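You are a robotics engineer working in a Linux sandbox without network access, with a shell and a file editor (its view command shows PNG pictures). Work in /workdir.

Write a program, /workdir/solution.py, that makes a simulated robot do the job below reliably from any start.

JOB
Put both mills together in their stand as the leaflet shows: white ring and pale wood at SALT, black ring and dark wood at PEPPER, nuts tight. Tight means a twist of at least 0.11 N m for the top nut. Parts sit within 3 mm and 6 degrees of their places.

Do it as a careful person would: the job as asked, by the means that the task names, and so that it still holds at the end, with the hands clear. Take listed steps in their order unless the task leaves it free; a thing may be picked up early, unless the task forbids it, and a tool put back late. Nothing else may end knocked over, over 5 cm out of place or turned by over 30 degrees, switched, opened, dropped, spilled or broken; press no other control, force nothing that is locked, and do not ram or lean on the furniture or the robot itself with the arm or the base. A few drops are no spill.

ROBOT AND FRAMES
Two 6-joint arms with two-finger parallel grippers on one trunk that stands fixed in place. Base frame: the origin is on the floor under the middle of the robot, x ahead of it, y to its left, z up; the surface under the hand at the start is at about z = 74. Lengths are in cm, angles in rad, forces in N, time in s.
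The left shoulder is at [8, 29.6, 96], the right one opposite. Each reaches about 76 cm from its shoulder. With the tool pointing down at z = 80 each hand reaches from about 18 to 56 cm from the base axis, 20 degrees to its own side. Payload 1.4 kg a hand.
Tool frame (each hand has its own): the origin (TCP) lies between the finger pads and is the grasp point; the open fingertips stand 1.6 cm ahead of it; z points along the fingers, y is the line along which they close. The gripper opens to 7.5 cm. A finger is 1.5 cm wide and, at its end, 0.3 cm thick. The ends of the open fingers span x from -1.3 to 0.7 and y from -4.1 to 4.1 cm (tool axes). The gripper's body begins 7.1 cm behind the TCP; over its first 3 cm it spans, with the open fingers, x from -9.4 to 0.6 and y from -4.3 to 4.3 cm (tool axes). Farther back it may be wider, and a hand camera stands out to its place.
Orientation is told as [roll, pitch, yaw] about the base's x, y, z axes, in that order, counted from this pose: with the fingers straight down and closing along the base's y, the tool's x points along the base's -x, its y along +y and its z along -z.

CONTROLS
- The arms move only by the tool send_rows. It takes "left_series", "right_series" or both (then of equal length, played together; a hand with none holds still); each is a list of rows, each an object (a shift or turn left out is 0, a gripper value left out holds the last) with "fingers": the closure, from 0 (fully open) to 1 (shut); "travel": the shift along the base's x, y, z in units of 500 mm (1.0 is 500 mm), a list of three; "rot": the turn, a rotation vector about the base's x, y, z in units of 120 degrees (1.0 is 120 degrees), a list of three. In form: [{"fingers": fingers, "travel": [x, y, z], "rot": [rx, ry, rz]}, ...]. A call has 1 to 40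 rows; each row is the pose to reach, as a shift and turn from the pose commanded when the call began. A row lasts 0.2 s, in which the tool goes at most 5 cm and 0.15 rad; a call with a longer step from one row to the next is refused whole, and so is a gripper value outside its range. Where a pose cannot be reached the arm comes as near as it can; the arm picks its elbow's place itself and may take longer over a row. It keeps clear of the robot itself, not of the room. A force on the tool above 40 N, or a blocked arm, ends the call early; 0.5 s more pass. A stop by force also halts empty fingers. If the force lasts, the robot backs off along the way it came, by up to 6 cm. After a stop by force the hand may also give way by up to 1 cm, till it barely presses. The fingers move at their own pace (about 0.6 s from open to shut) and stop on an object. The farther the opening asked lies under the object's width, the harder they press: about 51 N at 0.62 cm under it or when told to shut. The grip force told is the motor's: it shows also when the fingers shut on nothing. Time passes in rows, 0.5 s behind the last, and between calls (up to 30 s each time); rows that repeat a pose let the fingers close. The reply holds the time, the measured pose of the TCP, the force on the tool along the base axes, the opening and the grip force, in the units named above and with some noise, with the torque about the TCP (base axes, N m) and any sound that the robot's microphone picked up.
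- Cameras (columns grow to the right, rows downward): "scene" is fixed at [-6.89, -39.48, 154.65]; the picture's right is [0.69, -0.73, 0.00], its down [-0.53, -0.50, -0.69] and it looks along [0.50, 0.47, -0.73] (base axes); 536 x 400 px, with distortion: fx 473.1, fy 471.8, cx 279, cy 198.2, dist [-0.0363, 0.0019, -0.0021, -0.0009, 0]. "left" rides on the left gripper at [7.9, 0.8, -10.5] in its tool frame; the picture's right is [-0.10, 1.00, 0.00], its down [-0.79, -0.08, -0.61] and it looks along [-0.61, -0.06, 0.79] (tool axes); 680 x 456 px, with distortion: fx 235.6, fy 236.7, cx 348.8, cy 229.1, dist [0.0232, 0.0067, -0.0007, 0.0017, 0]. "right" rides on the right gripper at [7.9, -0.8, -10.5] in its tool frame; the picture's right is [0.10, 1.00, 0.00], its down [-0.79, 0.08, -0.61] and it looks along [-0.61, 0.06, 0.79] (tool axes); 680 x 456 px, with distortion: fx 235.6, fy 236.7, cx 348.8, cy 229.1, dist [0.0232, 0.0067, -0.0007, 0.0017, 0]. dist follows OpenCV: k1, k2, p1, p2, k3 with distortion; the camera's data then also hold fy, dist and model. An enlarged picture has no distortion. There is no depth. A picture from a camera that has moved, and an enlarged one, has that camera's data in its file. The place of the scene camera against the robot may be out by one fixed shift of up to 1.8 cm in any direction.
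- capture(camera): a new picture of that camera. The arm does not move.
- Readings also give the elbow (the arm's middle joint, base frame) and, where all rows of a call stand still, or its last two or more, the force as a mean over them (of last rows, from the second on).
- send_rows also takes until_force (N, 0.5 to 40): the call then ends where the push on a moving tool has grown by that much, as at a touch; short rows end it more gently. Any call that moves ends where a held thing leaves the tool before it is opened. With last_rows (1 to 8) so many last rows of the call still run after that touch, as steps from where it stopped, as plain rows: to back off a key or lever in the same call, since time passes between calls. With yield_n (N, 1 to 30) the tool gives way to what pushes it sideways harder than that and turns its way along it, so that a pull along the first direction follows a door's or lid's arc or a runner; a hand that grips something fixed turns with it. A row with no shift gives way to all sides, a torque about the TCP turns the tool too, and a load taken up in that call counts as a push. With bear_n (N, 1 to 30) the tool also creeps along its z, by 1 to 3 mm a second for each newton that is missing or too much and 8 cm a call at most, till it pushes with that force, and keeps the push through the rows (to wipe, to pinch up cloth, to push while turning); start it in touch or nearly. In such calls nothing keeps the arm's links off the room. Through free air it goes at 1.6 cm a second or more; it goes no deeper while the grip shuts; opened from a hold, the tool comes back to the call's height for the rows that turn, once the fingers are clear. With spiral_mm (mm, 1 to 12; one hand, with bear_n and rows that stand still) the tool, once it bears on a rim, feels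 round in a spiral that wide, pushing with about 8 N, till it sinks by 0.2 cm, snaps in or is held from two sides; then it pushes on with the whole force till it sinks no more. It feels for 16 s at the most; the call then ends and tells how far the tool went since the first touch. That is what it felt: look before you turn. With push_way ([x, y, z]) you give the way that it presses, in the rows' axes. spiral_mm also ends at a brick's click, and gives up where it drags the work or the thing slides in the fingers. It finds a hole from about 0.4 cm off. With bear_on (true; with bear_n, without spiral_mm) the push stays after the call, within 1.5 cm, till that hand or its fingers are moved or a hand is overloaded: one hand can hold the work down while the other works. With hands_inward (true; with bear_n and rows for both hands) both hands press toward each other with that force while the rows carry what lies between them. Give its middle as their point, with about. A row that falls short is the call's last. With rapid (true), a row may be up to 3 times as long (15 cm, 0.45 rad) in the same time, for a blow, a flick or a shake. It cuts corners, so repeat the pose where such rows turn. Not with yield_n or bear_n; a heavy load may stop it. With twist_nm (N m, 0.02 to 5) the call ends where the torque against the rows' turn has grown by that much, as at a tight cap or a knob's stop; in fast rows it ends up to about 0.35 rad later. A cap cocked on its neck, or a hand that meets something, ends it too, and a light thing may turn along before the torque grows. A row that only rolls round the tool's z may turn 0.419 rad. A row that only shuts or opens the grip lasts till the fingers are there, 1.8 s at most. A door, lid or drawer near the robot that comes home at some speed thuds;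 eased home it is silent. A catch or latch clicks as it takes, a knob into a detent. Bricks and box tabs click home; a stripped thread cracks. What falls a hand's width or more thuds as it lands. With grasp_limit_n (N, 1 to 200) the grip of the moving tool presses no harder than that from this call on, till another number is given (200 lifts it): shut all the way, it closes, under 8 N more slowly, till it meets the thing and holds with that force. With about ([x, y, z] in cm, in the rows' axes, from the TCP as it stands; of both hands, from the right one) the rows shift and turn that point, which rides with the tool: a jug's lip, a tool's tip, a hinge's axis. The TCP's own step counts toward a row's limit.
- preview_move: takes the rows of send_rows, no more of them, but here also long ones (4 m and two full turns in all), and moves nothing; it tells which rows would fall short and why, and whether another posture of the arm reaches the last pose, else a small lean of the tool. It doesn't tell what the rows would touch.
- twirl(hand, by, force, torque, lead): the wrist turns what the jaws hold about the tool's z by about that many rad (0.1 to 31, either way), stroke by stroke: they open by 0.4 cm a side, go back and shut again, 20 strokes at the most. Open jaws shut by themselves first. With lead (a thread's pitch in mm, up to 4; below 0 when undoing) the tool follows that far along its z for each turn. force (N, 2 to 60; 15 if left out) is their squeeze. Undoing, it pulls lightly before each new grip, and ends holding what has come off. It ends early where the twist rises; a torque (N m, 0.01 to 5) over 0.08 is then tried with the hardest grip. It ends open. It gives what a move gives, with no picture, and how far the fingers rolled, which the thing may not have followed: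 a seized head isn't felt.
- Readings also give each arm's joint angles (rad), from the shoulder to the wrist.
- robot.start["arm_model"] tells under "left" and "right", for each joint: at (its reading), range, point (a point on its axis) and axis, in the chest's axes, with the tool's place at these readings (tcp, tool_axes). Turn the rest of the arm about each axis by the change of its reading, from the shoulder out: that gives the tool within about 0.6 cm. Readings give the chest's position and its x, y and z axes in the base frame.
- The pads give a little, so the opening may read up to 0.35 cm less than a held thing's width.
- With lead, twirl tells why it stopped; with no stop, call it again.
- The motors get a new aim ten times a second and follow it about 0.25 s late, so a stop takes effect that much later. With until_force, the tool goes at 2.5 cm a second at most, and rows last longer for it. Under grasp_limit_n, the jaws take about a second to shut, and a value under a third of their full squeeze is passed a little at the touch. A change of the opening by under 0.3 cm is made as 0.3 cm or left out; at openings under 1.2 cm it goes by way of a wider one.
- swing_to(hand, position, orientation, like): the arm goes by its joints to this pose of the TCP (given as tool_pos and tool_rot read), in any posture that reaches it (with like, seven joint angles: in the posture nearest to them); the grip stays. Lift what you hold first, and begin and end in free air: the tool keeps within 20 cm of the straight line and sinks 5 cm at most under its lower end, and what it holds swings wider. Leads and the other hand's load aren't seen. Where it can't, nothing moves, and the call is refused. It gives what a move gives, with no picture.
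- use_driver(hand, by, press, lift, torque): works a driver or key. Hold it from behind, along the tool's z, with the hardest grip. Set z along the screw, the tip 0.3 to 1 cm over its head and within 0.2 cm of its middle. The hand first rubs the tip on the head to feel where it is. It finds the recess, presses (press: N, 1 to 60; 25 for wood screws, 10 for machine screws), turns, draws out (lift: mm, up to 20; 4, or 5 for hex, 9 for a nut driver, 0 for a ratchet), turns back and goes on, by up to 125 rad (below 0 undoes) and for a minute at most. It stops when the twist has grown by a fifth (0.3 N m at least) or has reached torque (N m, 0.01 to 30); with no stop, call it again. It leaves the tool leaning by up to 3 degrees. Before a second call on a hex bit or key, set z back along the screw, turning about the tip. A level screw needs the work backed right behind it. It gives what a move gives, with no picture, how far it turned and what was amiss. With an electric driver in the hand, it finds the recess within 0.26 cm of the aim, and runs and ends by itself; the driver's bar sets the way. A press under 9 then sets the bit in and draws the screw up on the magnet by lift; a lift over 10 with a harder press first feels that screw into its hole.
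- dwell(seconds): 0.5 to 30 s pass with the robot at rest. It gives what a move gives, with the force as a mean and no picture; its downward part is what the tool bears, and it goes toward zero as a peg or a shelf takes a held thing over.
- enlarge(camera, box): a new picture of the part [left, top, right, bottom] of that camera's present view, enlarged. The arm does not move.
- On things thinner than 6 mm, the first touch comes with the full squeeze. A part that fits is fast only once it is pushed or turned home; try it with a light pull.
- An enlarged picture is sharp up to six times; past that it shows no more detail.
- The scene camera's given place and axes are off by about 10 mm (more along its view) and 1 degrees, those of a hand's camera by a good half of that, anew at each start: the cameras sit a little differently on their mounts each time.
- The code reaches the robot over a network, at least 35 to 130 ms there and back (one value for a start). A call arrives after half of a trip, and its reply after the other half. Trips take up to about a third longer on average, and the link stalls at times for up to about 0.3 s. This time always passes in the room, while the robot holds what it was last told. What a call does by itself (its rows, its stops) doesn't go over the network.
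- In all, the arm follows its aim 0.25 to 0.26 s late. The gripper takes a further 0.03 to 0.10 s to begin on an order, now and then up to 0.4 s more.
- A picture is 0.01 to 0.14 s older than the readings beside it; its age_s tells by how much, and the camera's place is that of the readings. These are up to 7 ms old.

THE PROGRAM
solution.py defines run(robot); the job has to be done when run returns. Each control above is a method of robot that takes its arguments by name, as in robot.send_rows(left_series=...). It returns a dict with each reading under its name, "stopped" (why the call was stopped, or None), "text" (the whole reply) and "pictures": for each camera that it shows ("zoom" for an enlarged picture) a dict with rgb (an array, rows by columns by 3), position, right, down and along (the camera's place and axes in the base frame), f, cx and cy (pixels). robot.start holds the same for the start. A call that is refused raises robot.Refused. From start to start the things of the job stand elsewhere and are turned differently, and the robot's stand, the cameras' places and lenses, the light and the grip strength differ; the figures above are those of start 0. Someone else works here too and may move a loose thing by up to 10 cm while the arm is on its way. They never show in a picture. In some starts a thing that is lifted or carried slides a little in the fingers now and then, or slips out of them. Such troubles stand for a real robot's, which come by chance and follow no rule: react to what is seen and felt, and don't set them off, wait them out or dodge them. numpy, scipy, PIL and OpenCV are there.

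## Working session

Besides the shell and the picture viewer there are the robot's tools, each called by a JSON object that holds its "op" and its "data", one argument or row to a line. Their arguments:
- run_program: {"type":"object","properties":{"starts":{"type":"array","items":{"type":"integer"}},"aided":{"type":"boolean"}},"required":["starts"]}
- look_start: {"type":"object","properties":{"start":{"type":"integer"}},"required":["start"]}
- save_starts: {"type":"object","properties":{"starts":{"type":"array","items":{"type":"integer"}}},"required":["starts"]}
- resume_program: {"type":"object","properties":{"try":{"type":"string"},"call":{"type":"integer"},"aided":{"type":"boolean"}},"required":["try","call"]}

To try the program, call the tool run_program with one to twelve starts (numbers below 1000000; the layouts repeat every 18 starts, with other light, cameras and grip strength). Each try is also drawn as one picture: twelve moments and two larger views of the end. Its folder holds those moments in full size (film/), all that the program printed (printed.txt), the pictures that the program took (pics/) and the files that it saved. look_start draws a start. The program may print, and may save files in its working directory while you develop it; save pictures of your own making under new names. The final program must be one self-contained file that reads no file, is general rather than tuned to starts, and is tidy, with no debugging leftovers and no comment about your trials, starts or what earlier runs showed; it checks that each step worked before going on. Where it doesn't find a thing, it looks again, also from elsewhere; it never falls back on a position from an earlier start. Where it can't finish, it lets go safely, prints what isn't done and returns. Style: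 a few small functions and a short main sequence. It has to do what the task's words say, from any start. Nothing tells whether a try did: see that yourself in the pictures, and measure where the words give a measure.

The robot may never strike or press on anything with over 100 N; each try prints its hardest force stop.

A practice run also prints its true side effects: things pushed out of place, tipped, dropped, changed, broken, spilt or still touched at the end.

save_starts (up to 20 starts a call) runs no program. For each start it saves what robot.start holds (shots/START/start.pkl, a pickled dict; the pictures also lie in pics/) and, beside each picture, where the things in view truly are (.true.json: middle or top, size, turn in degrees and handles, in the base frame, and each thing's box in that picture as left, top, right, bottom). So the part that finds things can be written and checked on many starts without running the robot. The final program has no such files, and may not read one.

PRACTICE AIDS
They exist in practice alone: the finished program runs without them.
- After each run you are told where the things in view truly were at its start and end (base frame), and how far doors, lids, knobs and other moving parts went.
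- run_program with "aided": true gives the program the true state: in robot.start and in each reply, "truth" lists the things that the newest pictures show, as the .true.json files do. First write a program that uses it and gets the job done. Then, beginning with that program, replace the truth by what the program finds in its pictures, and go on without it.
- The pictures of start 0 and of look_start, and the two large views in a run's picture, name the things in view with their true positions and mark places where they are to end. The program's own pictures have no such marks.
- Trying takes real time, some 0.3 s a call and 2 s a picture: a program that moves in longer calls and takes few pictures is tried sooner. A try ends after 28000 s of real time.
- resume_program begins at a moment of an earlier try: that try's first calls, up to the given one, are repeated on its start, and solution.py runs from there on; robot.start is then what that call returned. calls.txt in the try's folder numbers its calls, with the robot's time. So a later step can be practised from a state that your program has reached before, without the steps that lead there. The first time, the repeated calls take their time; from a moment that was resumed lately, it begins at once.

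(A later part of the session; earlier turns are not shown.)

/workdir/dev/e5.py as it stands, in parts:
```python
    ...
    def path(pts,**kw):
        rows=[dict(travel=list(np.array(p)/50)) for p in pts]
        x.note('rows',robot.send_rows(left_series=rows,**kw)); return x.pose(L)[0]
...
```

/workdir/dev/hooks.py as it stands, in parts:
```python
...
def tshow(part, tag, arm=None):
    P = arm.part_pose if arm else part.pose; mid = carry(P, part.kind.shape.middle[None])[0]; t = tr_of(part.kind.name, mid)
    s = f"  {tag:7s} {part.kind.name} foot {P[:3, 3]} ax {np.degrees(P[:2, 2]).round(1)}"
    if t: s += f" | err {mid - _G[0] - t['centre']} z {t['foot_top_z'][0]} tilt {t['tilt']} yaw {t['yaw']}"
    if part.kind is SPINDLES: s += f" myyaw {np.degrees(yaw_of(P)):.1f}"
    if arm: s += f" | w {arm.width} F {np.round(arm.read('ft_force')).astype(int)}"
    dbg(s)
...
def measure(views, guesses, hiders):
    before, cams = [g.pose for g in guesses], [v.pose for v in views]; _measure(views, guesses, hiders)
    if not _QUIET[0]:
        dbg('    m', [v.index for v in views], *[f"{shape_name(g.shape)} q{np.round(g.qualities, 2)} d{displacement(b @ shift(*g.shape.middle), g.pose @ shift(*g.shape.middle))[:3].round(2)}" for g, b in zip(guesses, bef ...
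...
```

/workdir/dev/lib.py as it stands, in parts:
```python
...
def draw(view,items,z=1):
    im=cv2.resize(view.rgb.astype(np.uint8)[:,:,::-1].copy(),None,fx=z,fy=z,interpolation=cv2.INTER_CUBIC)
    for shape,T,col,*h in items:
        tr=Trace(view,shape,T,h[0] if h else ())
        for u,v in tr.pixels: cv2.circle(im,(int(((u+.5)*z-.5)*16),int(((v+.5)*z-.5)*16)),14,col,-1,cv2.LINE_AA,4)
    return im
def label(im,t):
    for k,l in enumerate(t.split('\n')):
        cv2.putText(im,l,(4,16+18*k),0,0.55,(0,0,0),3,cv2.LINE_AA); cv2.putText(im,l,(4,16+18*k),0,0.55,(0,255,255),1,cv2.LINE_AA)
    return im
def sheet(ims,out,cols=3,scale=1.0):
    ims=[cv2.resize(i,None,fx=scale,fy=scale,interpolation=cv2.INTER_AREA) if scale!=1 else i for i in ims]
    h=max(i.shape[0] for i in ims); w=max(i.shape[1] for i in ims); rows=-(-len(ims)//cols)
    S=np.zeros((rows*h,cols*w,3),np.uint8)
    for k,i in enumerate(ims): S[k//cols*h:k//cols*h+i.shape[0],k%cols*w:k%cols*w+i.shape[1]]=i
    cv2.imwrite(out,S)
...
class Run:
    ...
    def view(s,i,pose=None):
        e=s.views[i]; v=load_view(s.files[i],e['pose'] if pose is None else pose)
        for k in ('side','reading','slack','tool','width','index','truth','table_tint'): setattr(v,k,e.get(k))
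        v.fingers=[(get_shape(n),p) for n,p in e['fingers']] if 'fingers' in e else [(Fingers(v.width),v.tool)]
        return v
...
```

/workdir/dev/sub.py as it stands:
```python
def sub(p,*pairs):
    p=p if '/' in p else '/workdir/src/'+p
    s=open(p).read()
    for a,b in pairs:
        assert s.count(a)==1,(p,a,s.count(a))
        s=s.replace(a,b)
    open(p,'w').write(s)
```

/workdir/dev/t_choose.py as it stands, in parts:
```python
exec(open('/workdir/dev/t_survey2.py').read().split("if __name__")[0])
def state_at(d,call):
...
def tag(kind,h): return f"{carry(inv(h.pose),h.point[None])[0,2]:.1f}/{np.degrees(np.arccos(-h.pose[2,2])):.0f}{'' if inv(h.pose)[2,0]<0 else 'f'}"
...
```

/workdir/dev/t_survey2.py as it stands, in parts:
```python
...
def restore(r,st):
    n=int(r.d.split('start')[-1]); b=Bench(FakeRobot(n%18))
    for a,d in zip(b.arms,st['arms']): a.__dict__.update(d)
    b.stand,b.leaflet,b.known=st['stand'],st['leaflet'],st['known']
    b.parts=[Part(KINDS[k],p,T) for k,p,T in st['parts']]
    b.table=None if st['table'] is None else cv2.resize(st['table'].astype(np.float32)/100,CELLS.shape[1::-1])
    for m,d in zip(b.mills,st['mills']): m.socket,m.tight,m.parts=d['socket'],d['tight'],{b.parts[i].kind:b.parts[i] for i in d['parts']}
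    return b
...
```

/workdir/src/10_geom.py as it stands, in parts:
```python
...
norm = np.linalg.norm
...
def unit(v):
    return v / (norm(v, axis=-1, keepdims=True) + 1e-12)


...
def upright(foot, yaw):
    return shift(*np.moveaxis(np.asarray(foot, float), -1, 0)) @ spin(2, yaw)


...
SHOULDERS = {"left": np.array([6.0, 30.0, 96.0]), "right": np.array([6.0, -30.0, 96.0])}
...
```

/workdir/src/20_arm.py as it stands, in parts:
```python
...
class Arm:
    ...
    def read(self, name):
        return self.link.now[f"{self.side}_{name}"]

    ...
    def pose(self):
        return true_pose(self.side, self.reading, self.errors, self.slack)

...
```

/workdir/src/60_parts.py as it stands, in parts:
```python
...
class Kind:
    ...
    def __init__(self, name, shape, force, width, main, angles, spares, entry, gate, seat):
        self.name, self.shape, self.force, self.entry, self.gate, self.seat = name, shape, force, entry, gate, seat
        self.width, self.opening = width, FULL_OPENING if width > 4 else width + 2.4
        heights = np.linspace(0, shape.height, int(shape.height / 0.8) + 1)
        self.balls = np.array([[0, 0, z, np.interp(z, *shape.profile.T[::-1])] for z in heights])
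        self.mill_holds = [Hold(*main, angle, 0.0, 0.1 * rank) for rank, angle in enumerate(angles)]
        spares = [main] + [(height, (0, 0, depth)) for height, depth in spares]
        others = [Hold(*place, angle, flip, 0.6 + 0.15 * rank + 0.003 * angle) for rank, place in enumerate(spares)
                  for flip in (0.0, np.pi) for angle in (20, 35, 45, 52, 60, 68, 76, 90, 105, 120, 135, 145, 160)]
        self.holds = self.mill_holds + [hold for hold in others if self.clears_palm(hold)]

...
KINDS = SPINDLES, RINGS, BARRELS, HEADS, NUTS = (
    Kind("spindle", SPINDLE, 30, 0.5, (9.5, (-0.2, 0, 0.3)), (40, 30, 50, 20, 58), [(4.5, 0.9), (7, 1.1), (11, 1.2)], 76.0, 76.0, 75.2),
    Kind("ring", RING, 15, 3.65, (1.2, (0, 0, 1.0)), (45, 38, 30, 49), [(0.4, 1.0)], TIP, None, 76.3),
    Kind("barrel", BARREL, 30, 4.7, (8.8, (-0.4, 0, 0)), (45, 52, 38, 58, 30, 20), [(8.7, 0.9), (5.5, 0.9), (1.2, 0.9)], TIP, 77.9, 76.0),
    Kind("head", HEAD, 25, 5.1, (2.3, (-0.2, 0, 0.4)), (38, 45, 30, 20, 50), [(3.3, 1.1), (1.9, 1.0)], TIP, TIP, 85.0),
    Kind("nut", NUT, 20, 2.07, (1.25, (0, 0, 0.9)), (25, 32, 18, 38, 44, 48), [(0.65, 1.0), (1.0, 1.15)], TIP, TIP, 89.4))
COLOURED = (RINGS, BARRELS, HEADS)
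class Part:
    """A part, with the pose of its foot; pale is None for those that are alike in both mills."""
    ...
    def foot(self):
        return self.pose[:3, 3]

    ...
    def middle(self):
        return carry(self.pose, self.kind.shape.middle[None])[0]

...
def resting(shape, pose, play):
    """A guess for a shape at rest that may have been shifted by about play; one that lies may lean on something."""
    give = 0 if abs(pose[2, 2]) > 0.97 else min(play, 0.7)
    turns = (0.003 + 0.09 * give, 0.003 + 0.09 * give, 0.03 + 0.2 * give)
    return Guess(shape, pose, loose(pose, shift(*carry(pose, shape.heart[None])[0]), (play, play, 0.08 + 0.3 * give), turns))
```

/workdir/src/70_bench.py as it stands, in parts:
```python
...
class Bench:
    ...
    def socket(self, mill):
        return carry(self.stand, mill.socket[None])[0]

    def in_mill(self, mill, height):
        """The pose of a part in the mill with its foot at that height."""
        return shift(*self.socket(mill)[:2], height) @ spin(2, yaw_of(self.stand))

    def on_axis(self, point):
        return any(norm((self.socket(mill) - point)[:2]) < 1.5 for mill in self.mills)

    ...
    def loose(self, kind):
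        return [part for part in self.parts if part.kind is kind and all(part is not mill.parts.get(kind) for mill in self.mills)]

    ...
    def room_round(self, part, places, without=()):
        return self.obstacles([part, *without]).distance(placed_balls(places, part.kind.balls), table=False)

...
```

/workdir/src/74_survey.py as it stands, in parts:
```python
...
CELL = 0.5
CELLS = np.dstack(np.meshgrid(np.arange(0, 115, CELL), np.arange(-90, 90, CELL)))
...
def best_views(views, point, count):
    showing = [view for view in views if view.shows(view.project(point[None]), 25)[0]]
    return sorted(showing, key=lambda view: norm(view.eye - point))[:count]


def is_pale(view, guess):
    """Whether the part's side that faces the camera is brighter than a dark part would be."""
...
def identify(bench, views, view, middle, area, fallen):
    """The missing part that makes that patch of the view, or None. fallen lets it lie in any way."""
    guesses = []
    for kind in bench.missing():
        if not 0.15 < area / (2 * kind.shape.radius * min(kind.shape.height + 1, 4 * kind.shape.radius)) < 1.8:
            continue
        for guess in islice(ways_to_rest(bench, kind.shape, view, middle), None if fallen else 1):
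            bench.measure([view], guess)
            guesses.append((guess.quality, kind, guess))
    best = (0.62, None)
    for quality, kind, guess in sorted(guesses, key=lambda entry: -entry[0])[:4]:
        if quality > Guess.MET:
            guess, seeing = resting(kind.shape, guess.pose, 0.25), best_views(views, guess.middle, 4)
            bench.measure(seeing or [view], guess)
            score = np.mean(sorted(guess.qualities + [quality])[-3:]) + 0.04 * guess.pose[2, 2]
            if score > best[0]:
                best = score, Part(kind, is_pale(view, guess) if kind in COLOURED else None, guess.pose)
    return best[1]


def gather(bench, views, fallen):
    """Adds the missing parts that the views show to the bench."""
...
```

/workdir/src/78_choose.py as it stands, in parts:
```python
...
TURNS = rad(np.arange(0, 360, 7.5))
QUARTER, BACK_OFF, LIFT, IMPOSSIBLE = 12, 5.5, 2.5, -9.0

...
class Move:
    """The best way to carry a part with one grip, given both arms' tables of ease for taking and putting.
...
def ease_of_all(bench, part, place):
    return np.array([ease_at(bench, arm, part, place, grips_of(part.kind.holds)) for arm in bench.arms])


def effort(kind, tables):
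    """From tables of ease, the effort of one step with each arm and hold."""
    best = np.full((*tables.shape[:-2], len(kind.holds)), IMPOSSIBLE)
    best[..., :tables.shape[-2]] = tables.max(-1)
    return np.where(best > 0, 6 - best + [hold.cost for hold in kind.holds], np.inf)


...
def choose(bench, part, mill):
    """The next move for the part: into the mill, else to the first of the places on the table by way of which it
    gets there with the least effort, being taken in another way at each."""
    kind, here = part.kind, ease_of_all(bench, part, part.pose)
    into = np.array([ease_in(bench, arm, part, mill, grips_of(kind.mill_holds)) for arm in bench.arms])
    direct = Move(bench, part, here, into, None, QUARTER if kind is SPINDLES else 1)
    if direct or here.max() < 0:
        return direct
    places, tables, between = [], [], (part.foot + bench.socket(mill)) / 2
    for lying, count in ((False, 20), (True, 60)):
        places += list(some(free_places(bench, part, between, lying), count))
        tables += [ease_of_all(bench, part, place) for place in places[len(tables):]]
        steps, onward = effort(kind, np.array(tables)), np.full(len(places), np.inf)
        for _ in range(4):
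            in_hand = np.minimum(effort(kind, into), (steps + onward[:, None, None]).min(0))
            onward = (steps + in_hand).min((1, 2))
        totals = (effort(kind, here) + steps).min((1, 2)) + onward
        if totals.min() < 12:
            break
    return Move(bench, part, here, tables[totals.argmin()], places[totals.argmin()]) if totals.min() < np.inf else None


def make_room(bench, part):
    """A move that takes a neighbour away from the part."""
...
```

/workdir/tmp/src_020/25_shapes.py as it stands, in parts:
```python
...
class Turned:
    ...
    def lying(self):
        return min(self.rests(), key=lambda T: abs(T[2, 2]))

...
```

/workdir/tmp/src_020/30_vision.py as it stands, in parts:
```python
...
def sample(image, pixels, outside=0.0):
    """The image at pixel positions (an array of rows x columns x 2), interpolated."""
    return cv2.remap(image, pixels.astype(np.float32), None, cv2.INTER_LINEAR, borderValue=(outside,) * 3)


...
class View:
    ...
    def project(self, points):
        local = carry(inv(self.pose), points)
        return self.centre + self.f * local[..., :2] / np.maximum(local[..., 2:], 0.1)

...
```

```bash
cd /workdir && cat > tmp/p1.py <<'E'
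exec(open('dev/sub.py').read())
sub('78_choose.py',
("""    return np.where(best > 0, 6 - best + [hold.cost for hold in kind.holds], np.inf)""",
 """    return np.where(best > 0, 1 + (EASIEST - best) ** 2 / 2 + [hold.cost for hold in kind.holds], np.inf)"""),
("""QUARTER, BACK_OFF, LIFT, IMPOSSIBLE = 12, 5.5, 2.5, -9.0""","""QUARTER, BACK_OFF, LIFT, IMPOSSIBLE, EASIEST = 12, 5.5, 2.5, -9.0, 4.7"""),
("""    if direct or here.max() < 0:
        return direct
""","""    if direct.score > 3 or here.max() < 0:
        return direct
"""),
("""        if totals.min() < 12:
            break
    return Move(bench, part, here, tables[totals.argmin()], places[totals.argmin()]) if totals.min() < np.inf else None
""","""        if totals.min() < 10 or direct:
            break
    if totals.min() >= ((effort(kind, here) + effort(kind, into)).min() if direct else np.inf):
        return direct
    return Move(bench, part, here, tables[totals.argmin()], places[totals.argmin()])
"""))
E
python3 tmp/p1.py
cat > dev/t_mc.py <<'E'
"""python3 dev/t_mc.py seed count [kinds] : can parts that fell near their place be got into the mill?"""
exec(open('/workdir/dev/t_choose.py').read().split("if __name__=='__main__':\n  for a in sys.argv[1:]:\n    d,call,kind")[0])
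RUNS=[os.path.basename(d) for d in sorted(glob.glob('/workdir/runs/020_start*'))]; ST={}
def fallen(seed,kinds):
    rng=np.random.default_rng(seed); d=RUNS[rng.integers(len(RUNS))]
    if d not in ST:
        r=Run(d); ST[d]=(r,[e for e in r.log if e['kind']=='state' and e['state']['known']][0]['state']); r.log=r.fits=r.views=None
    b=restore(*ST[d]); kind=kinds[rng.integers(len(kinds))]; m=rng.integers(2)
    for k in KINDS:
        for j,mill in enumerate(b.mills):
            c=[p for p in b.loose(k) if p.pale in (None,mill.pale)]
            if not c: return None
            p=min(c,key=lambda p:norm(p.foot[:2]-[6,0]))
            if k is kind and j==m:
                if ease_of_all(b,p,p.pose).max()<0: return None
                rests=kind.shape.rests(); lying=kind.shape.lying(); home=p.middle
                for _ in range(100):
                    rest=lying if rng.random()<.6 else rests[rng.integers(len(rests))]; rolls=abs(rest[2,2])<.3 and kind is not SPINDLES
                    to=unit(b.socket(mill)-home)*rng.uniform(0,5); xy=home[:2]+to[:2]+rng.normal(size=2)*(9 if rolls else 5 if kind is SPINDLES else 2.5)
                    P=upright([*xy,0],rng.uniform(0,7))@rest
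                    if b.room_round(p,P)>-.1 and sample(b.table,((xy-CELLS[0,0])/CELL)[None,None])[0,0]>-2: p.pose=P; return d,b,p,mill
                return None
            p.pose=b.in_mill(mill,k.seat); mill.parts[k]=p
def play(b,p,mill):
    steps=[]
    for _ in range(6):
        mv=choose(b,p,mill) or make_room(b,p)
        if not mv: return steps+['STUCK']
        steps.append(f"{'' if mv.part is p else 'ROOM '}{mv.arm.side[0]}{tag(mv.part.kind,mv.hold)}({mv.score:.1f})")
        if mv.place is None: return steps+['ok']
        mv.part.pose=mv.place
    return steps+['LOOP']
if __name__=='__main__':
  kinds=[k for k in KINDS if len(sys.argv)<4 or k.name in sys.argv[3]]
  for seed in range(int(sys.argv[1]),int(sys.argv[1])+int(sys.argv[2])):
    got=fallen(seed,kinds)
    if not got: continue
    d,b,p,mill=got; t0=time.time(); reach=min(norm(p.middle[:2]-s[:2]) for s in SHOULDERS.values())
    head=f"{seed} {d[9:]} {p.kind.name} {p.middle[:2].round(0)} ax{p.pose[:3,2].round(1)} reach {reach:.0f} room {b.room_round(p,p.pose):.1f}"
    print(head,*play(b,p,mill),f'{time.time()-t0:.0f}s',flush=True)
E
export OMP_NUM_THREADS=1 OPENBLAS_NUM_THREADS=1
(timeout 540 python3 dev/t_mc.py 0 60 > tmp/mc0.txt 2>&1 &) ; timeout 540 python3 dev/t_mc.py 1000 60 > tmp/mc1.txt 2>&1; cat tmp/mc0.txt tmp/mc1.txt | sort -k3,3 -s | cut -c1-150
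```

```text
1 16 barrel [ 57. -17.] ax[-0.8 -0.6 -0. ] reach 53 room 1.5 r8.8/68f(4.7) r8.8/52(5.2) ok 13s
6 16 barrel [ 43. -20.] ax[ 0. -1. -0.] reach 39 room 3.6 r8.7/76f(4.0) r8.8/52(5.2) ok 14s
16 17 barrel [ 76. -31.] ax[ 1.  -0.2 -0. ] reach 70 room 2.1 r1.2/135(3.3) l8.8/58(5.0) ok 19s
19 2 barrel [47. 38.] ax[ 0.7 -0.7 -0. ] reach 42 room 4.5 l8.7/76(3.2) l8.8/45(5.6) ok 11s
26 6 barrel [ 74. -24.] ax[-0.3 -1.  -0. ] reach 69 room 2.2 STUCK 0s
33 6 barrel [36. 50.] ax[ 0.5 -0.8 -0. ] reach 36 room 14.1 l8.8/52(5.2) ok 0s
38 12 barrel [65. 11.] ax[0. 0. 1.] reach 62 room 7.4 l8.8/45(5.6) ok 0s
39 9 barrel [64. 15.] ax[-0.1 -1.  -0. ] reach 60 room 5.1 l1.2/90f(2.9) l8.8/52(4.9) ok 21s
1000 12 barrel [ 61. -27.] ax[-0.4  0.9 -0. ] reach 55 room 6.3 r8.8/58(4.0) ok 0s
1014 2 barrel [42. 36.] ax[ 0.9 -0.4 -0. ] reach 37 room 7.7 l8.7/76(4.5) r8.8/45(5.6) ok 12s
1018 6 barrel [45. 29.] ax[-0.4  0.9 -0. ] reach 39 room 3.6 l8.8/52(4.9) ok 0s
1020 6 barrel [ 66. -28.] ax[ 1.  -0.1 -0. ] reach 60 room 2.6 r8.7/135(4.1) r8.8/58(4.2) ok 23s
0 6 head [35. 23.] ax[-0.4 -0.9  0. ] reach 30 room 14.2 l2.3/45(5.0) ok 0s
7 9 head [43. 47.] ax[ 0.  0. -1.] reach 40 room 16.4 l3.3/135f(4.0) l2.3/45(5.4) ok 18s
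15 9 head [47. 45.] ax[ 0.3 -0.9  0. ] reach 44 room 14.6 l2.3/45(5.2) ok 0s
21 13 head [ 42. -57.] ax[-1.   0.2  0. ] reach 44 room 4.3 r2.3/35f(4.8) r2.3/38(5.6) ok 8s
23 1 head [ 49. -45.] ax[0.2 1.  0. ] reach 45 room 24.9 r2.3/45(4.9) ok 0s
27 1 head [ 53. -26.] ax[1.  0.1 0. ] reach 47 room 15.3 r2.3/105(4.4) r2.3/45(5.5) ok 22s
37 11 head [45. 43.] ax[0.8 0.5 0. ] reach 41 room 13.2 l2.3/90(4.3) l2.3/45(5.4) ok 19s
1001 6 head [29. 14.] ax[-0.3 -1.   0. ] reach 28 room 7.3 l2.3/45(5.3) ok 0s
1013 11 head [57. -6.] ax[0. 0. 1.] reach 56 room 5.4 l2.3/38(5.6) ok 0s
1031 6 head [44. 13.] ax[ 0.  0. -1.] reach 41 room 3.3 l3.3/135f(4.1) l2.3/45(5.3) ok 20s
4 22 nut [55. 20.] ax[ 0.6 -0.5 -0.6] reach 50 room 1.8 STUCK 21s
5 22 nut [ 63. -23.] ax[-1.   0.3  0. ] reach 58 room 16.6 r1.3/60f(4.3) r1.3/52(4.2) l1.2/38(5.3) ok 30s
9 16 nut [67. 19.] ax[ 1.  -0.3  0. ] reach 62 room 1.4 l1.2/135(4.4) l1.2/90(4.4) l1.3/52(4.8) r1.3/48(5.1) ok 47s
10 4 nut [ 53. -24.] ax[0. 0. 1.] reach 47 room 17.8 r1.2/25(5.6) l1.2/38(5.3) ok 11s
13 6 nut [61. 33.] ax[-0. -0. -1.] reach 55 room 14.7 STUCK 18s
17 22 nut [ 36. -23.] ax[-0.4 -0.9  0. ] reach 31 room 16.6 r1.3/52(4.0) l1.2/38(5.3) ok 11s
28 2 nut [ 56. -27.] ax[ 0. -0. -1.] reach 50 room 22.4 STUCK 20s
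31 17 nut [42.  9.] ax[0. 0. 1.] reach 41 room 11.3 r1.2/25(5.6) ok 1s
1017 9 nut [48. 26.] ax[-0. -0. -1.] reach 42 room 2.2 STUCK 17s
1025 22 nut [67.  8.] ax[0.8 0.6 0. ] reach 65 room 3.7 STUCK 0s
1028 17 nut [39.  0.] ax[0.8 0.6 0. ] reach 44 room 2.5 l1.2/68(3.2) l1.3/52(4.2) r1.2/38(5.3) ok 32s
1029 17 nut [25. 14.] ax[-0.8 -0.6  0. ] reach 24 room 6.5 l1.2/120f(4.1) l1.3/52(4.6) r1.2/25(5.6) ok 37s
1032 16 nut [60. 26.] ax[0. 0. 1.] reach 55 room 8.4 l1.3/48(3.3) ok 0s
1033 2 nut [ 51. -27.] ax[-0. -0. -1.] reach 45 room 23.1 STUCK 20s
1034 2 nut [63. 42.] ax[0.9 0.4 0. ] reach 58 room 12.7 l1.2/120(4.2) l1.3/52(4.7) l1.2/25(5.6) ok 29s
1039 17 nut [29.  9.] ax[-0. -1.  0.] reach 31 room 11.1 l1.3/52(4.4) r1.2/25(5.6) ok 12s
2 6 ring [33.  4.] ax[0. 0. 1.] reach 38 room 5.8 r1.2/45(5.6) ok 1s
8 22 ring [25. -9.] ax[-1.   0.1  0. ] reach 28 room 6.1 l0.4/105f(4.2) l1.2/49(4.8) ok 14s
12 2 ring [44. 16.] ax[-0.8 -0.6  0. ] reach 40 room 2.9 l1.2/105f(4.2) l1.2/49(4.8) ok 13s
18 6 ring [56. -7.] ax[ 0.4 -0.9  0. ] reach 55 room 2.8 r1.2/76f(3.7) r1.2/49(4.8) ok 14s
20 6 ring [35. -3.] ax[0.8 0.6 0. ] reach 39 room 5.0 r1.2/90(4.3) r1.2/49(5.1) ok 14s
22 4 ring [48. 34.] ax[0. 0. 1.] reach 42 room 13.2 l1.2/45(5.6) ok 0s
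24 14 ring [42. 18.] ax[ 1.  -0.2  0. ] reach 37 room 3.0 l1.2/76(4.3) l1.2/49(5.0) ok 13s
30 11 ring [54. 48.] ax[-0.7  0.8  0. ] reach 51 room 15.5 l1.2/49(4.6) ok 0s
35 11 ring [69. 25.] ax[-1. -0.  0.] reach 64 room 3.6 l1.2/52f(4.6) r1.2/49(4.8) ok 12s
1002 2 ring [22. 28.] ax[0.3 1.  0. ] reach 16 room 3.8 l1.2/49(4.4) ok 0s
1006 17 ring [ 27. -17.] ax[-0.9  0.3  0. ] reach 25 room 8.2 r1.2/105f(4.1) r1.2/49(5.1) ok 13s
1011 13 ring [ 35. -25.] ax[-0.8  0.5  0. ] reach 30 room 3.0 r1.2/68f(3.8) r1.2/49(5.0) ok 14s
1012 22 ring [23. -3.] ax[-0.6 -0.8  0. ] reach 32 room 4.5 l1.2/120f(3.7) l1.2/49(4.8) ok 15s
1015 17 ring [ 30. -19.] ax[-0.8  0.6  0. ] reach 27 room 5.9 l1.2/76f(4.3) l1.2/49(4.8) ok 14s
1016 2 ring [34. 19.] ax[-0.8 -0.6  0. ] reach 31 room 3.6 l1.2/76f(4.3) l1.2/49(4.7) ok 12s
1019 14 ring [42.  0.] ax[-0.3  1.   0. ] reach 47 room 9.8 r1.2/76(4.4) l1.2/49(4.8) ok 13s
1021 12 ring [ 45. -24.] ax[0. 0. 1.] reach 40 room 12.3 r1.2/45(5.6) ok 0s
1023 13 ring [45. -3.] ax[ 0.  0. -1.] reach 47 room 4.4 r0.4/145(3.9) l1.2/49(4.7) ok 15s
1024 17 ring [62.  7.] ax[ 1.  -0.1  0. ] reach 60 room 1.5 l0.4/135(3.7) l1.2/49(4.8) ok 12s
1030 14 ring [51. 22.] ax[0. 0. 1.] reach 45 room 4.1 l1.2/49(5.3) ok 0s
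1035 12 ring [41.  7.] ax[ 1.  -0.2  0. ] reach 42 room 3.3 l1.2/105(3.8) l1.2/49(4.7) ok 13s
1036 14 ring [48.  2.] ax[0.7 0.7 0. ] reach 51 room 2.9 l0.4/120f(3.7) l1.2/49(5.0) ok 13s
1037 14 ring [46. 21.] ax[0. 0. 1.] reach 41 room 6.7 r1.2/45(5.6) ok 0s
1038 16 ring [28. -5.] ax[ 0.5 -0.9  0. ] reach 33 room 9.1 r1.2/49(4.7) ok 0s
3 4 spindle [ 44. -25.] ax[0. 0. 1.] reach 38 room 6.5 l9.5/50(5.2) ok 1s
11 11 spindle [66.  7.] ax[0. 0. 1.] reach 64 room 4.2 l9.5/50(5.4) ok 0s
25 17 spindle [54. 34.] ax[ 0.8  0.6 -0.1] reach 48 room 4.5 l4.5/145(4.3) r4.5/45f(4.6) l9.5/40(5.6) ok 31s
29 9 spindle [ 48. -17.] ax[-0.4 -0.9 -0.1] reach 44 room 5.0 r4.5/45f(4.5) r9.5/40(5.6) ok 12s
32 6 spindle [ 66. -16.] ax[ 0.9  0.5 -0.1] reach 61 room 0.8 ROOM r8.8/45(5.6) r4.5/135(4.2) l4.5/52f(4.2) l9.5/40(5.6) ok 39s
34 1 spindle [63. 11.] ax[ 0.  -1.  -0.1] reach 60 room 1.2 l4.5/105f(1.1) l4.5/45f(4.5) l9.5/40(5.5) ok 37s
36 14 spindle [44. 11.] ax[0. 0. 1.] reach 43 room 7.4 l9.5/40(5.6) ok 1s
1003 13 spindle [ 30. -36.] ax[ 0.5  0.8 -0.1] reach 24 room 7.9 r4.5/60(4.6) r9.5/40(5.6) ok 14s
1004 22 spindle [ 55. -14.] ax[ 0.6  0.8 -0.1] reach 51 room 2.7 r4.5/105(4.3) r7.0/68(4.4) l9.5/40(5.6) ok 35s
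1005 16 spindle [ 52. -42.] ax[ 0.4  0.9 -0.1] reach 48 room 4.7 r7.0/68f(3.3) r9.5/40(5.6) ok 10s
1007 1 spindle [72. 19.] ax[ 0.3 -0.9 -0.1] reach 67 room 2.1 ROOM l1.2/45(5.4) STUCK 1s
1008 14 spindle [26. 17.] ax[-0.9  0.3 -0.1] reach 24 room 0.5 r7.0/120(3.0) l4.5/45f(4.5) l9.5/40(5.5) ok 35s
1009 22 spindle [44. 37.] ax[-0.7 -0.7 -0.1] reach 38 room 5.0 l4.5/45f(4.5) l9.5/40(5.6) ok 11s
1010 22 spindle [43. 25.] ax[-1.   0.3 -0.1] reach 37 room 4.7 l4.5/45f(4.6) l9.5/40(5.6) ok 12s
1022 6 spindle [38.  9.] ax[ 1.  -0.2 -0.1] reach 38 room 0.3 l4.5/105(4.4) r4.5/45f(4.4) r9.5/40(5.6) ok 34s
1026 2 spindle [67. 26.] ax[-1.   0.1 -0.1] reach 61 room 0.0 l7.0/60f(3.1) l9.5/40(5.6) ok 10s
1027 2 spindle [ 57. -11.] ax[-0.8  0.6 -0.1] reach 55 room 3.9 r7.0/60f(4.2) r9.5/40(5.6) ok 11s
```

```bash
cd /workdir && python3 - <<'E'
exec(open('dev/sub.py').read())
sub('60_parts.py',("105, 120, 135, 145, 160)","105, 120, 128, 135, 145, 160)"))
E
export OMP_NUM_THREADS=1 OPENBLAS_NUM_THREADS=1
(for s in 13 28 4; do python3 dev/t_mc.py $s 1; done > tmp/mc0.txt 2>&1 &)
for s in 38 41 43 44 46 51; do echo == $s; grep "DROP\|TROUBLE\|SURVEY" runs/021_start$s/log.txt | sed -E "s/\('(\w+)', ([-0-9.]+), ([-0-9.]+)\),? ?//g" | cut -c1-170 | head -7; done
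```

```text
== 38
[  91 p 52  155.9] SURVEY [] missing [] leaflet True
[ 193 p 79  298.0] TEXT DROP ring from [37.87  0.81 89.19]
[ 196 p 79  306.7] TROUBLE dropped on purpose @ ['add_part', 'put_in', 'put_in', 'go', 'try_to_go', 'travel', 'follow', 'drive']
[ 247 p107  393.1] SURVEY [] missing [] leaflet True
[ 251 p108  406.1] TROUBLE no ring for the salt mill is within reach @ ['add_part']
[ 301 p136  506.6] SURVEY [] missing [] leaflet True
[ 305 p137  518.9] TROUBLE no ring for the salt mill is within reach @ ['add_part']
== 41
[  91 p 52  142.3] SURVEY [] missing [] leaflet True
[ 107 p 58  172.3] TEXT DROP spindle from [ 47.12 -11.76  93.66]
[ 110 p 58  181.1] TROUBLE dropped on purpose @ ['add_part', 'put_in', 'put_in', 'go', 'try_to_go', 'travel', 'follow', 'drive']
[ 154 p 84  241.5] SURVEY [] missing ['spindle'] leaflet True
[ 187 p 95  287.6] TROUBLE no spindle for the pepper mill is within reach @ ['add_part']
[ 234 p121  357.7] SURVEY [] missing ['spindle'] leaflet True
[ 234 p121  357.7] TROUBLE no spindle for the pepper mill is within reach @ ['add_part']
== 43
[ 100 p 57  151.9] SURVEY [] missing [] leaflet True
[ 157 p 76  228.6] TEXT DROP spindle from [ 30.22 -21.5   83.07]
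[ 160 p 76  237.3] TROUBLE dropped on purpose @ ['add_part', 'put_in', 'put_in', 'go', 'try_to_go', 'travel', 'follow', 'drive']
[ 211 p104  326.8] SURVEY [('sp', 29.6, -19.1, 'tilt', 96)] missing [] leaflet True
[ 381 p148  581.2] TROUBLE the right arm was stopped (stopped in row 5 (right hand): the held thing left the tool; the commanded pose is now the measured one) @ ['add_par
[ 439 p176  678.7] SURVEY [('baD', 59.9, 22.2, 'tilt', 90), ] missing [] leaflet True
[ 439 p176  678.7] TROUBLE no barrel for the pepper mill is within reach @ ['add_part']
== 44
[  99 p 56  156.1] SURVEY [] missing [] leaflet True
[ 214 p 89  323.6] TEXT DROP ring from [40.96 12.71 88.32]
[ 217 p 89  332.2] TROUBLE dropped on purpose @ ['add_part', 'put_in', 'put_in', 'go', 'try_to_go', 'travel', 'follow', 'drive']
[ 267 p117  409.9] SURVEY [] missing [] leaflet True
[ 279 p121  434.1] TROUBLE the left arm was stopped (stopped in row 4 (left hand): the held thing left the tool; the commanded pose is now the measured one) @ ['add_part'
[ 329 p149  514.1] SURVEY [] missing [] leaflet True
[ 333 p150  534.2] TROUBLE the ring is not where it was @ ['add_part', 'pick_up', 'locate']
== 46
[  91 p 52  143.5] SURVEY [] missing [] leaflet True
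[ 192 p 82  297.0] TROUBLE the ring is not where it was @ ['add_part', 'pick_up', 'locate']
[ 243 p110  395.7] SURVEY [] missing [] leaflet True
[ 327 p131  526.8] TEXT DROP barrel from [52.69 15.02 97.25]
[ 330 p131  535.3] TROUBLE dropped on purpose @ ['add_part', 'put_in', 'put_in', 'go', 'try_to_go', 'travel', 'follow', 'drive']
[ 380 p159  628.5] SURVEY [('baD', 47.4, 15.2, 'tilt', 104), ('riD', 72.0, 3.0, 'tilt', 96)] missing ['spindle'] leaflet True
[ 380 p159  628.5] TROUBLE no spindle for the pepper mill is within reach @ ['add_part']
== 51
[  91 p 52  139.8] SURVEY [] missing [] leaflet True
[ 109 p 58  170.7] TEXT DROP spindle from [52.28  4.29 81.38]
[ 112 p 58  179.2] TROUBLE dropped on purpose @ ['add_part', 'put_in', 'put_in', 'go', 'try_to_go', 'travel', 'follow', 'drive']
[ 157 p 84  243.3] SURVEY [] missing ['spindle'] leaflet True
[ 192 p 95  290.6] TROUBLE no spindle for the pepper mill is within reach @ ['add_part']
[ 239 p121  359.4] SURVEY [] missing ['spindle'] leaflet True
[ 239 p121  359.4] TROUBLE no spindle for the pepper mill is within reach @ ['add_part']
```

```bash
cd /workdir && cat tmp/mc0.txt; cat > dev/t_gather.py <<'E'
"""replays gather on every distinct survey of the given runs and compares with the truth"""
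exec(open('/workdir/dev/t_survey2.py').read().split("if __name__")[0])
def surveys(r,first=False,limit=3):
    ks=[k for k,e in enumerate(r.log) if e['kind']=='state']; last=None; n=0
    for a,z in zip(ks,ks[1:]):
        if r.log[z]['state']['known'] and not r.log[a]['state']['known'] and r.log[a]['state']['stand'] is not None:
            E=[e for e in r.log[a:z] if e['kind']=='view'][:24]; T={}
            for e in E:
                for t in e['truth'] or []:
                    if any(k.name in t['name'] for k in KINDS): T[(t['name'],*np.round(np.array(t['centre'])/1.5))]=t
            key=sorted((k[0],*np.round(np.array(t['centre'])/4)) for k,t in T.items() if t['foot_top_z'][0]<75 or t['tilt']>20)
            n+=1
            if (first or n>1) and key!=last and limit>0: limit-=1; yield r.log[z]['call'],r.log[z]['state'],E,list(T.values())
            last=key
def judge(b,T,G):
    out=[]; used=set()
    for p in b.parts:
        if b.on_axis(p.foot) and p.stands: continue
        c=[t for t in T if p.kind.name in t['name']]; t=min(c,key=lambda t:norm(p.middle-G-t['centre'])) if c else None
        e=norm(p.middle-G-t['centre']) if t else 99; tilt=np.degrees(np.arccos(p.pose[2,2]))
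        if e<3: used.add(id(t))
        if e>1 or abs(tilt-t['tilt'])>12 or not p.stands: out.append(f"{'FALSE' if e>3 else ''} {p.kind.name} {p.middle.round(0)} err {e:.1f} tilt {tilt:.0f}/{t and t['tilt']} s{getattr(p,'score',0):.2f};")
    for t in T:
        if id(t) not in used and not any(norm(p.middle-G-t['centre'])<2 and p.kind.name in t['name'] for p in b.parts): out.append(f"MISSED {t['name'][:14]} {t['centre']} tilt {t['tilt']};")
    return out
if __name__=='__main__':
  first=sys.argv[1]=='first'
  for d in sys.argv[1+first:]:
    r=Run(d.replace('/','_start'))
    for call,st,E,T in surveys(r,first,1 if first else 3):
        b=restore(r,st); V=[r.view(e['index']) for e in E]; b.parts=[p for p in b.parts if b.on_axis(p.foot) and p.stands]; t0=time.time()
        if 'gather_all' in globals(): gather_all(b,V)
        else:
            for f in (False,True): gather(b,V,f)
        print(d,call,f'{time.time()-t0:.0f}s','min score %.2f'%min([getattr(p,'score',1) for p in b.parts if p.stands]),*judge(b,T,st['G']),flush=True)
E
python3 - <<'E'
exec(open('dev/sub.py').read())
sub('74_survey.py',("""                best = score, Part(kind, is_pale(view, guess) if kind in COLOURED else None, guess.pose)
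""","""                best = score, Part(kind, is_pale(view, guess) if kind in COLOURED else None, guess.pose)
                best[1].score = score
"""))
E
export OMP_NUM_THREADS=1 OPENBLAS_NUM_THREADS=1
(timeout 550 python3 dev/t_gather.py first 020/{1,2,4,6,9,11,12,13,14,16,17,22} 021/{36,37,38,39,41,42,43,44,46,50,51,53} > tmp/g0.txt 2>&1 &); timeout 550 python3 dev/t_gather.py 021/{36,37,38,39,41,42,43,44,46,50,51,53} > tmp/g1.txt 2>&1; cut -c1-330 tmp/g0.txt tmp/g1.txt
```

```text
13 6 nut [61. 33.] ax[-0. -0. -1.] reach 55 room 14.7 l0.6/128f(4.0) l1.3/52(4.7) l1.3/48(4.8) ok 30s
020/1 91 10s min score 0.79
020/2 91 7s min score 0.69
020/4 100 9s min score 0.71
020/6 91 7s min score 0.76
020/9 91 9s min score 0.79
020/11 93 7s min score 0.79
020/12 91 9s min score 0.79
020/13 95 10s min score 0.70  barrel [ 14. -57.  77.] err 0.2 tilt 92/92 s0.85;
020/14 99 6s min score 0.71
020/16 95 5s min score 0.70
020/17 95 5s min score 0.73
020/22 100 6s min score 0.74
021/36 91 5s min score 0.74
021/37 91 5s min score 0.75
021/38 91 5s min score 0.72
021/39 91 6s min score 0.73
021/41 91 6s min score 0.69
021/42 91 6s min score 0.68
021/43 100 6s min score 0.75
021/44 99 5s min score 0.75
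021/46 91 5s min score 0.76
021/50 100 6s min score 0.79
021/36 157 11s min score 0.71 FALSE nut [62. 23. 75.] err 17.6 tilt 0/0 s0.71; MISSED mill spindle [56.5, 26.8, 76.6] tilt 83; MISSED top nut [55.3, 39.5, 74.9] tilt 0;
021/36 242 10s min score 0.77  spindle [56. 26. 76.] err 0.6 tilt 83/83 s0.80;
021/37 194 12s min score 0.80  spindle [46. 24. 75.] err 0.2 tilt 95/96 s0.64;
021/38 247 5s min score 0.64 FALSE ring [32. 19. 75.] err 99.0 tilt 0/None s0.91; FALSE nut [ 55. -30.  75.] err 99.0 tilt 0/None s0.64; FALSE head [58. 30. 76.] err 99.0 tilt 0/None s0.98; FALSE ring [36. -6. 75.] err 99.0 tilt 0/None s0.80; FALSE head [ 36. -20.  76.] err 99.0 tilt 0/None s1.02; FALSE barrel [62.  9. 79.] err 
021/39 277 6s min score 0.80
021/39 682 1s min score 0.77
021/39 773 0s min score 1.00 MISSED top nut [38.9, 3.8, 75.0] tilt 90;
021/41 154 13s min score 0.73  spindle [ 36. -15.  75.] err 0.4 tilt 98/96 s0.62;
021/41 234 19s min score 0.69 MISSED mill spindle [36.4, -15.1, 75.1] tilt 96;
021/41 592 5s min score 0.69  barrel [36. 26. 77.] err 0.2 tilt 92/92 s0.95;
021/42 224 4s min score 0.71
021/42 467 5s min score 0.66  head [50. 42. 76.] err 0.5 tilt 124/124 s0.90;
021/43 211 8s min score 0.72  spindle [ 27. -12.  75.] err 0.3 tilt 96/96 s0.64;
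021/43 439 6s min score 0.81  barrel [65. 22. 77.] err 0.2 tilt 91/92 s0.95;
021/44 267 3s min score 0.77
021/46 243 3s min score 0.76
021/46 380 7s min score 0.79  barrel [43. 15. 77.] err 1.1 tilt 102/104 s0.86; FALSE ring [38. 15. 76.] err 10.4 tilt 83/90 s0.78; MISSED mill spindle [43.5, 14.7, 77.1] tilt 96; MISSED grinding ring [48.9, 15.0, 77.8] tilt 90;
021/50 446 8s min score 0.75 MISSED mill head [10.4, -3.5, 76.4] tilt 103;
021/51 157 7s min score 0.74 MISSED mill spindle [42.3, 4.8, 76.7] tilt 99;
021/51 239 7s min score 0.70 FALSE spindle [75. 15. 76.] err 23.1 tilt 86/0 s0.69; MISSED mill spindle [42.3, 4.8, 76.7] tilt 99;
021/53 234 4s min score 0.71
021/53 398 4s min score 0.76  barrel [ 51. -28.  76.] err 0.3 tilt 92/92 s0.90;
```

```bash
cd /workdir && cat tmp/mc0.txt; python3 dev/t_lost.py 021/51:157:42.3,4.8 021/46:380:45,15 021/41:234:36.4,-15.1
```

```text
13 6 nut [61. 33.] ax[-0. -0. -1.] reach 55 room 14.7 l0.6/128f(4.0) l1.3/52(4.7) l1.3/48(4.8) ok 30s
28 2 nut [ 56. -27.] ax[ 0. -0. -1.] reach 50 room 22.4 r0.6/128f(4.3) r1.3/52(4.4) r1.2/25(5.6) ok 51s
4 22 nut [55. 20.] ax[ 0.6 -0.5 -0.6] reach 50 room 1.8 STUCK 30s
```

View /workdir/tmp/a.png

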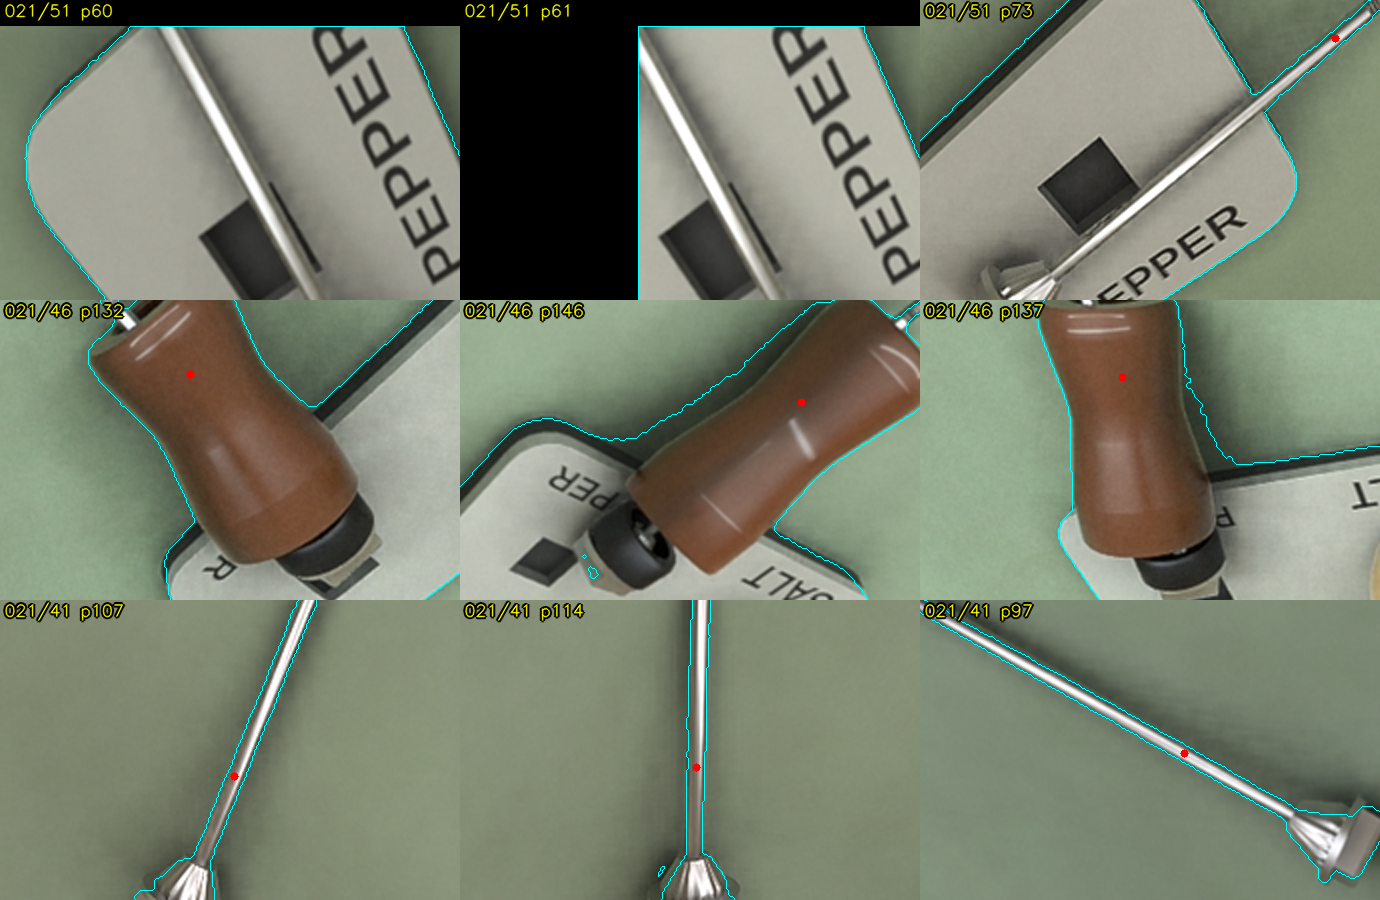

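```bash
cd /workdir && cat > tmp/t41.py <<'E'
exec(open('/workdir/dev/t_gather.py').read().split("if __name__=='__main__':\n  first")[0])
ims=[]
for d in ('021_start41','021_start43','021_start37'):
    r=Run(d); call,st,E,T=next(surveys(r)); b=restore(r,st); V=[r.view(e['index']) for e in E]; b.parts=[p for p in b.parts if b.on_axis(p.foot) and p.stands]
    for f in (False,True): gather(b,V,f)
    p=[p for p in b.parts if not p.stands][0]
    for v in best_views(V,p.middle,3):
        g=resting(p.kind.shape,p.pose,.25); b.measure([v],g)
        im=draw(v,[(g.shape,g.pose,(0,0,255))],2); u=(2*v.project(p.middle[None])[0]).astype(int); im=np.pad(im,((300,300),(300,300),(0,0)))
        ims.append(label(im[u[1]+130:u[1]+470,u[0]+70:u[0]+530].copy(),f'{d} p{v.index} q{g.quality:.2f}'))
sheet(ims,'/workdir/tmp/a.png',3)
E
python3 tmp/t41.py
```

```text
(no output)
```

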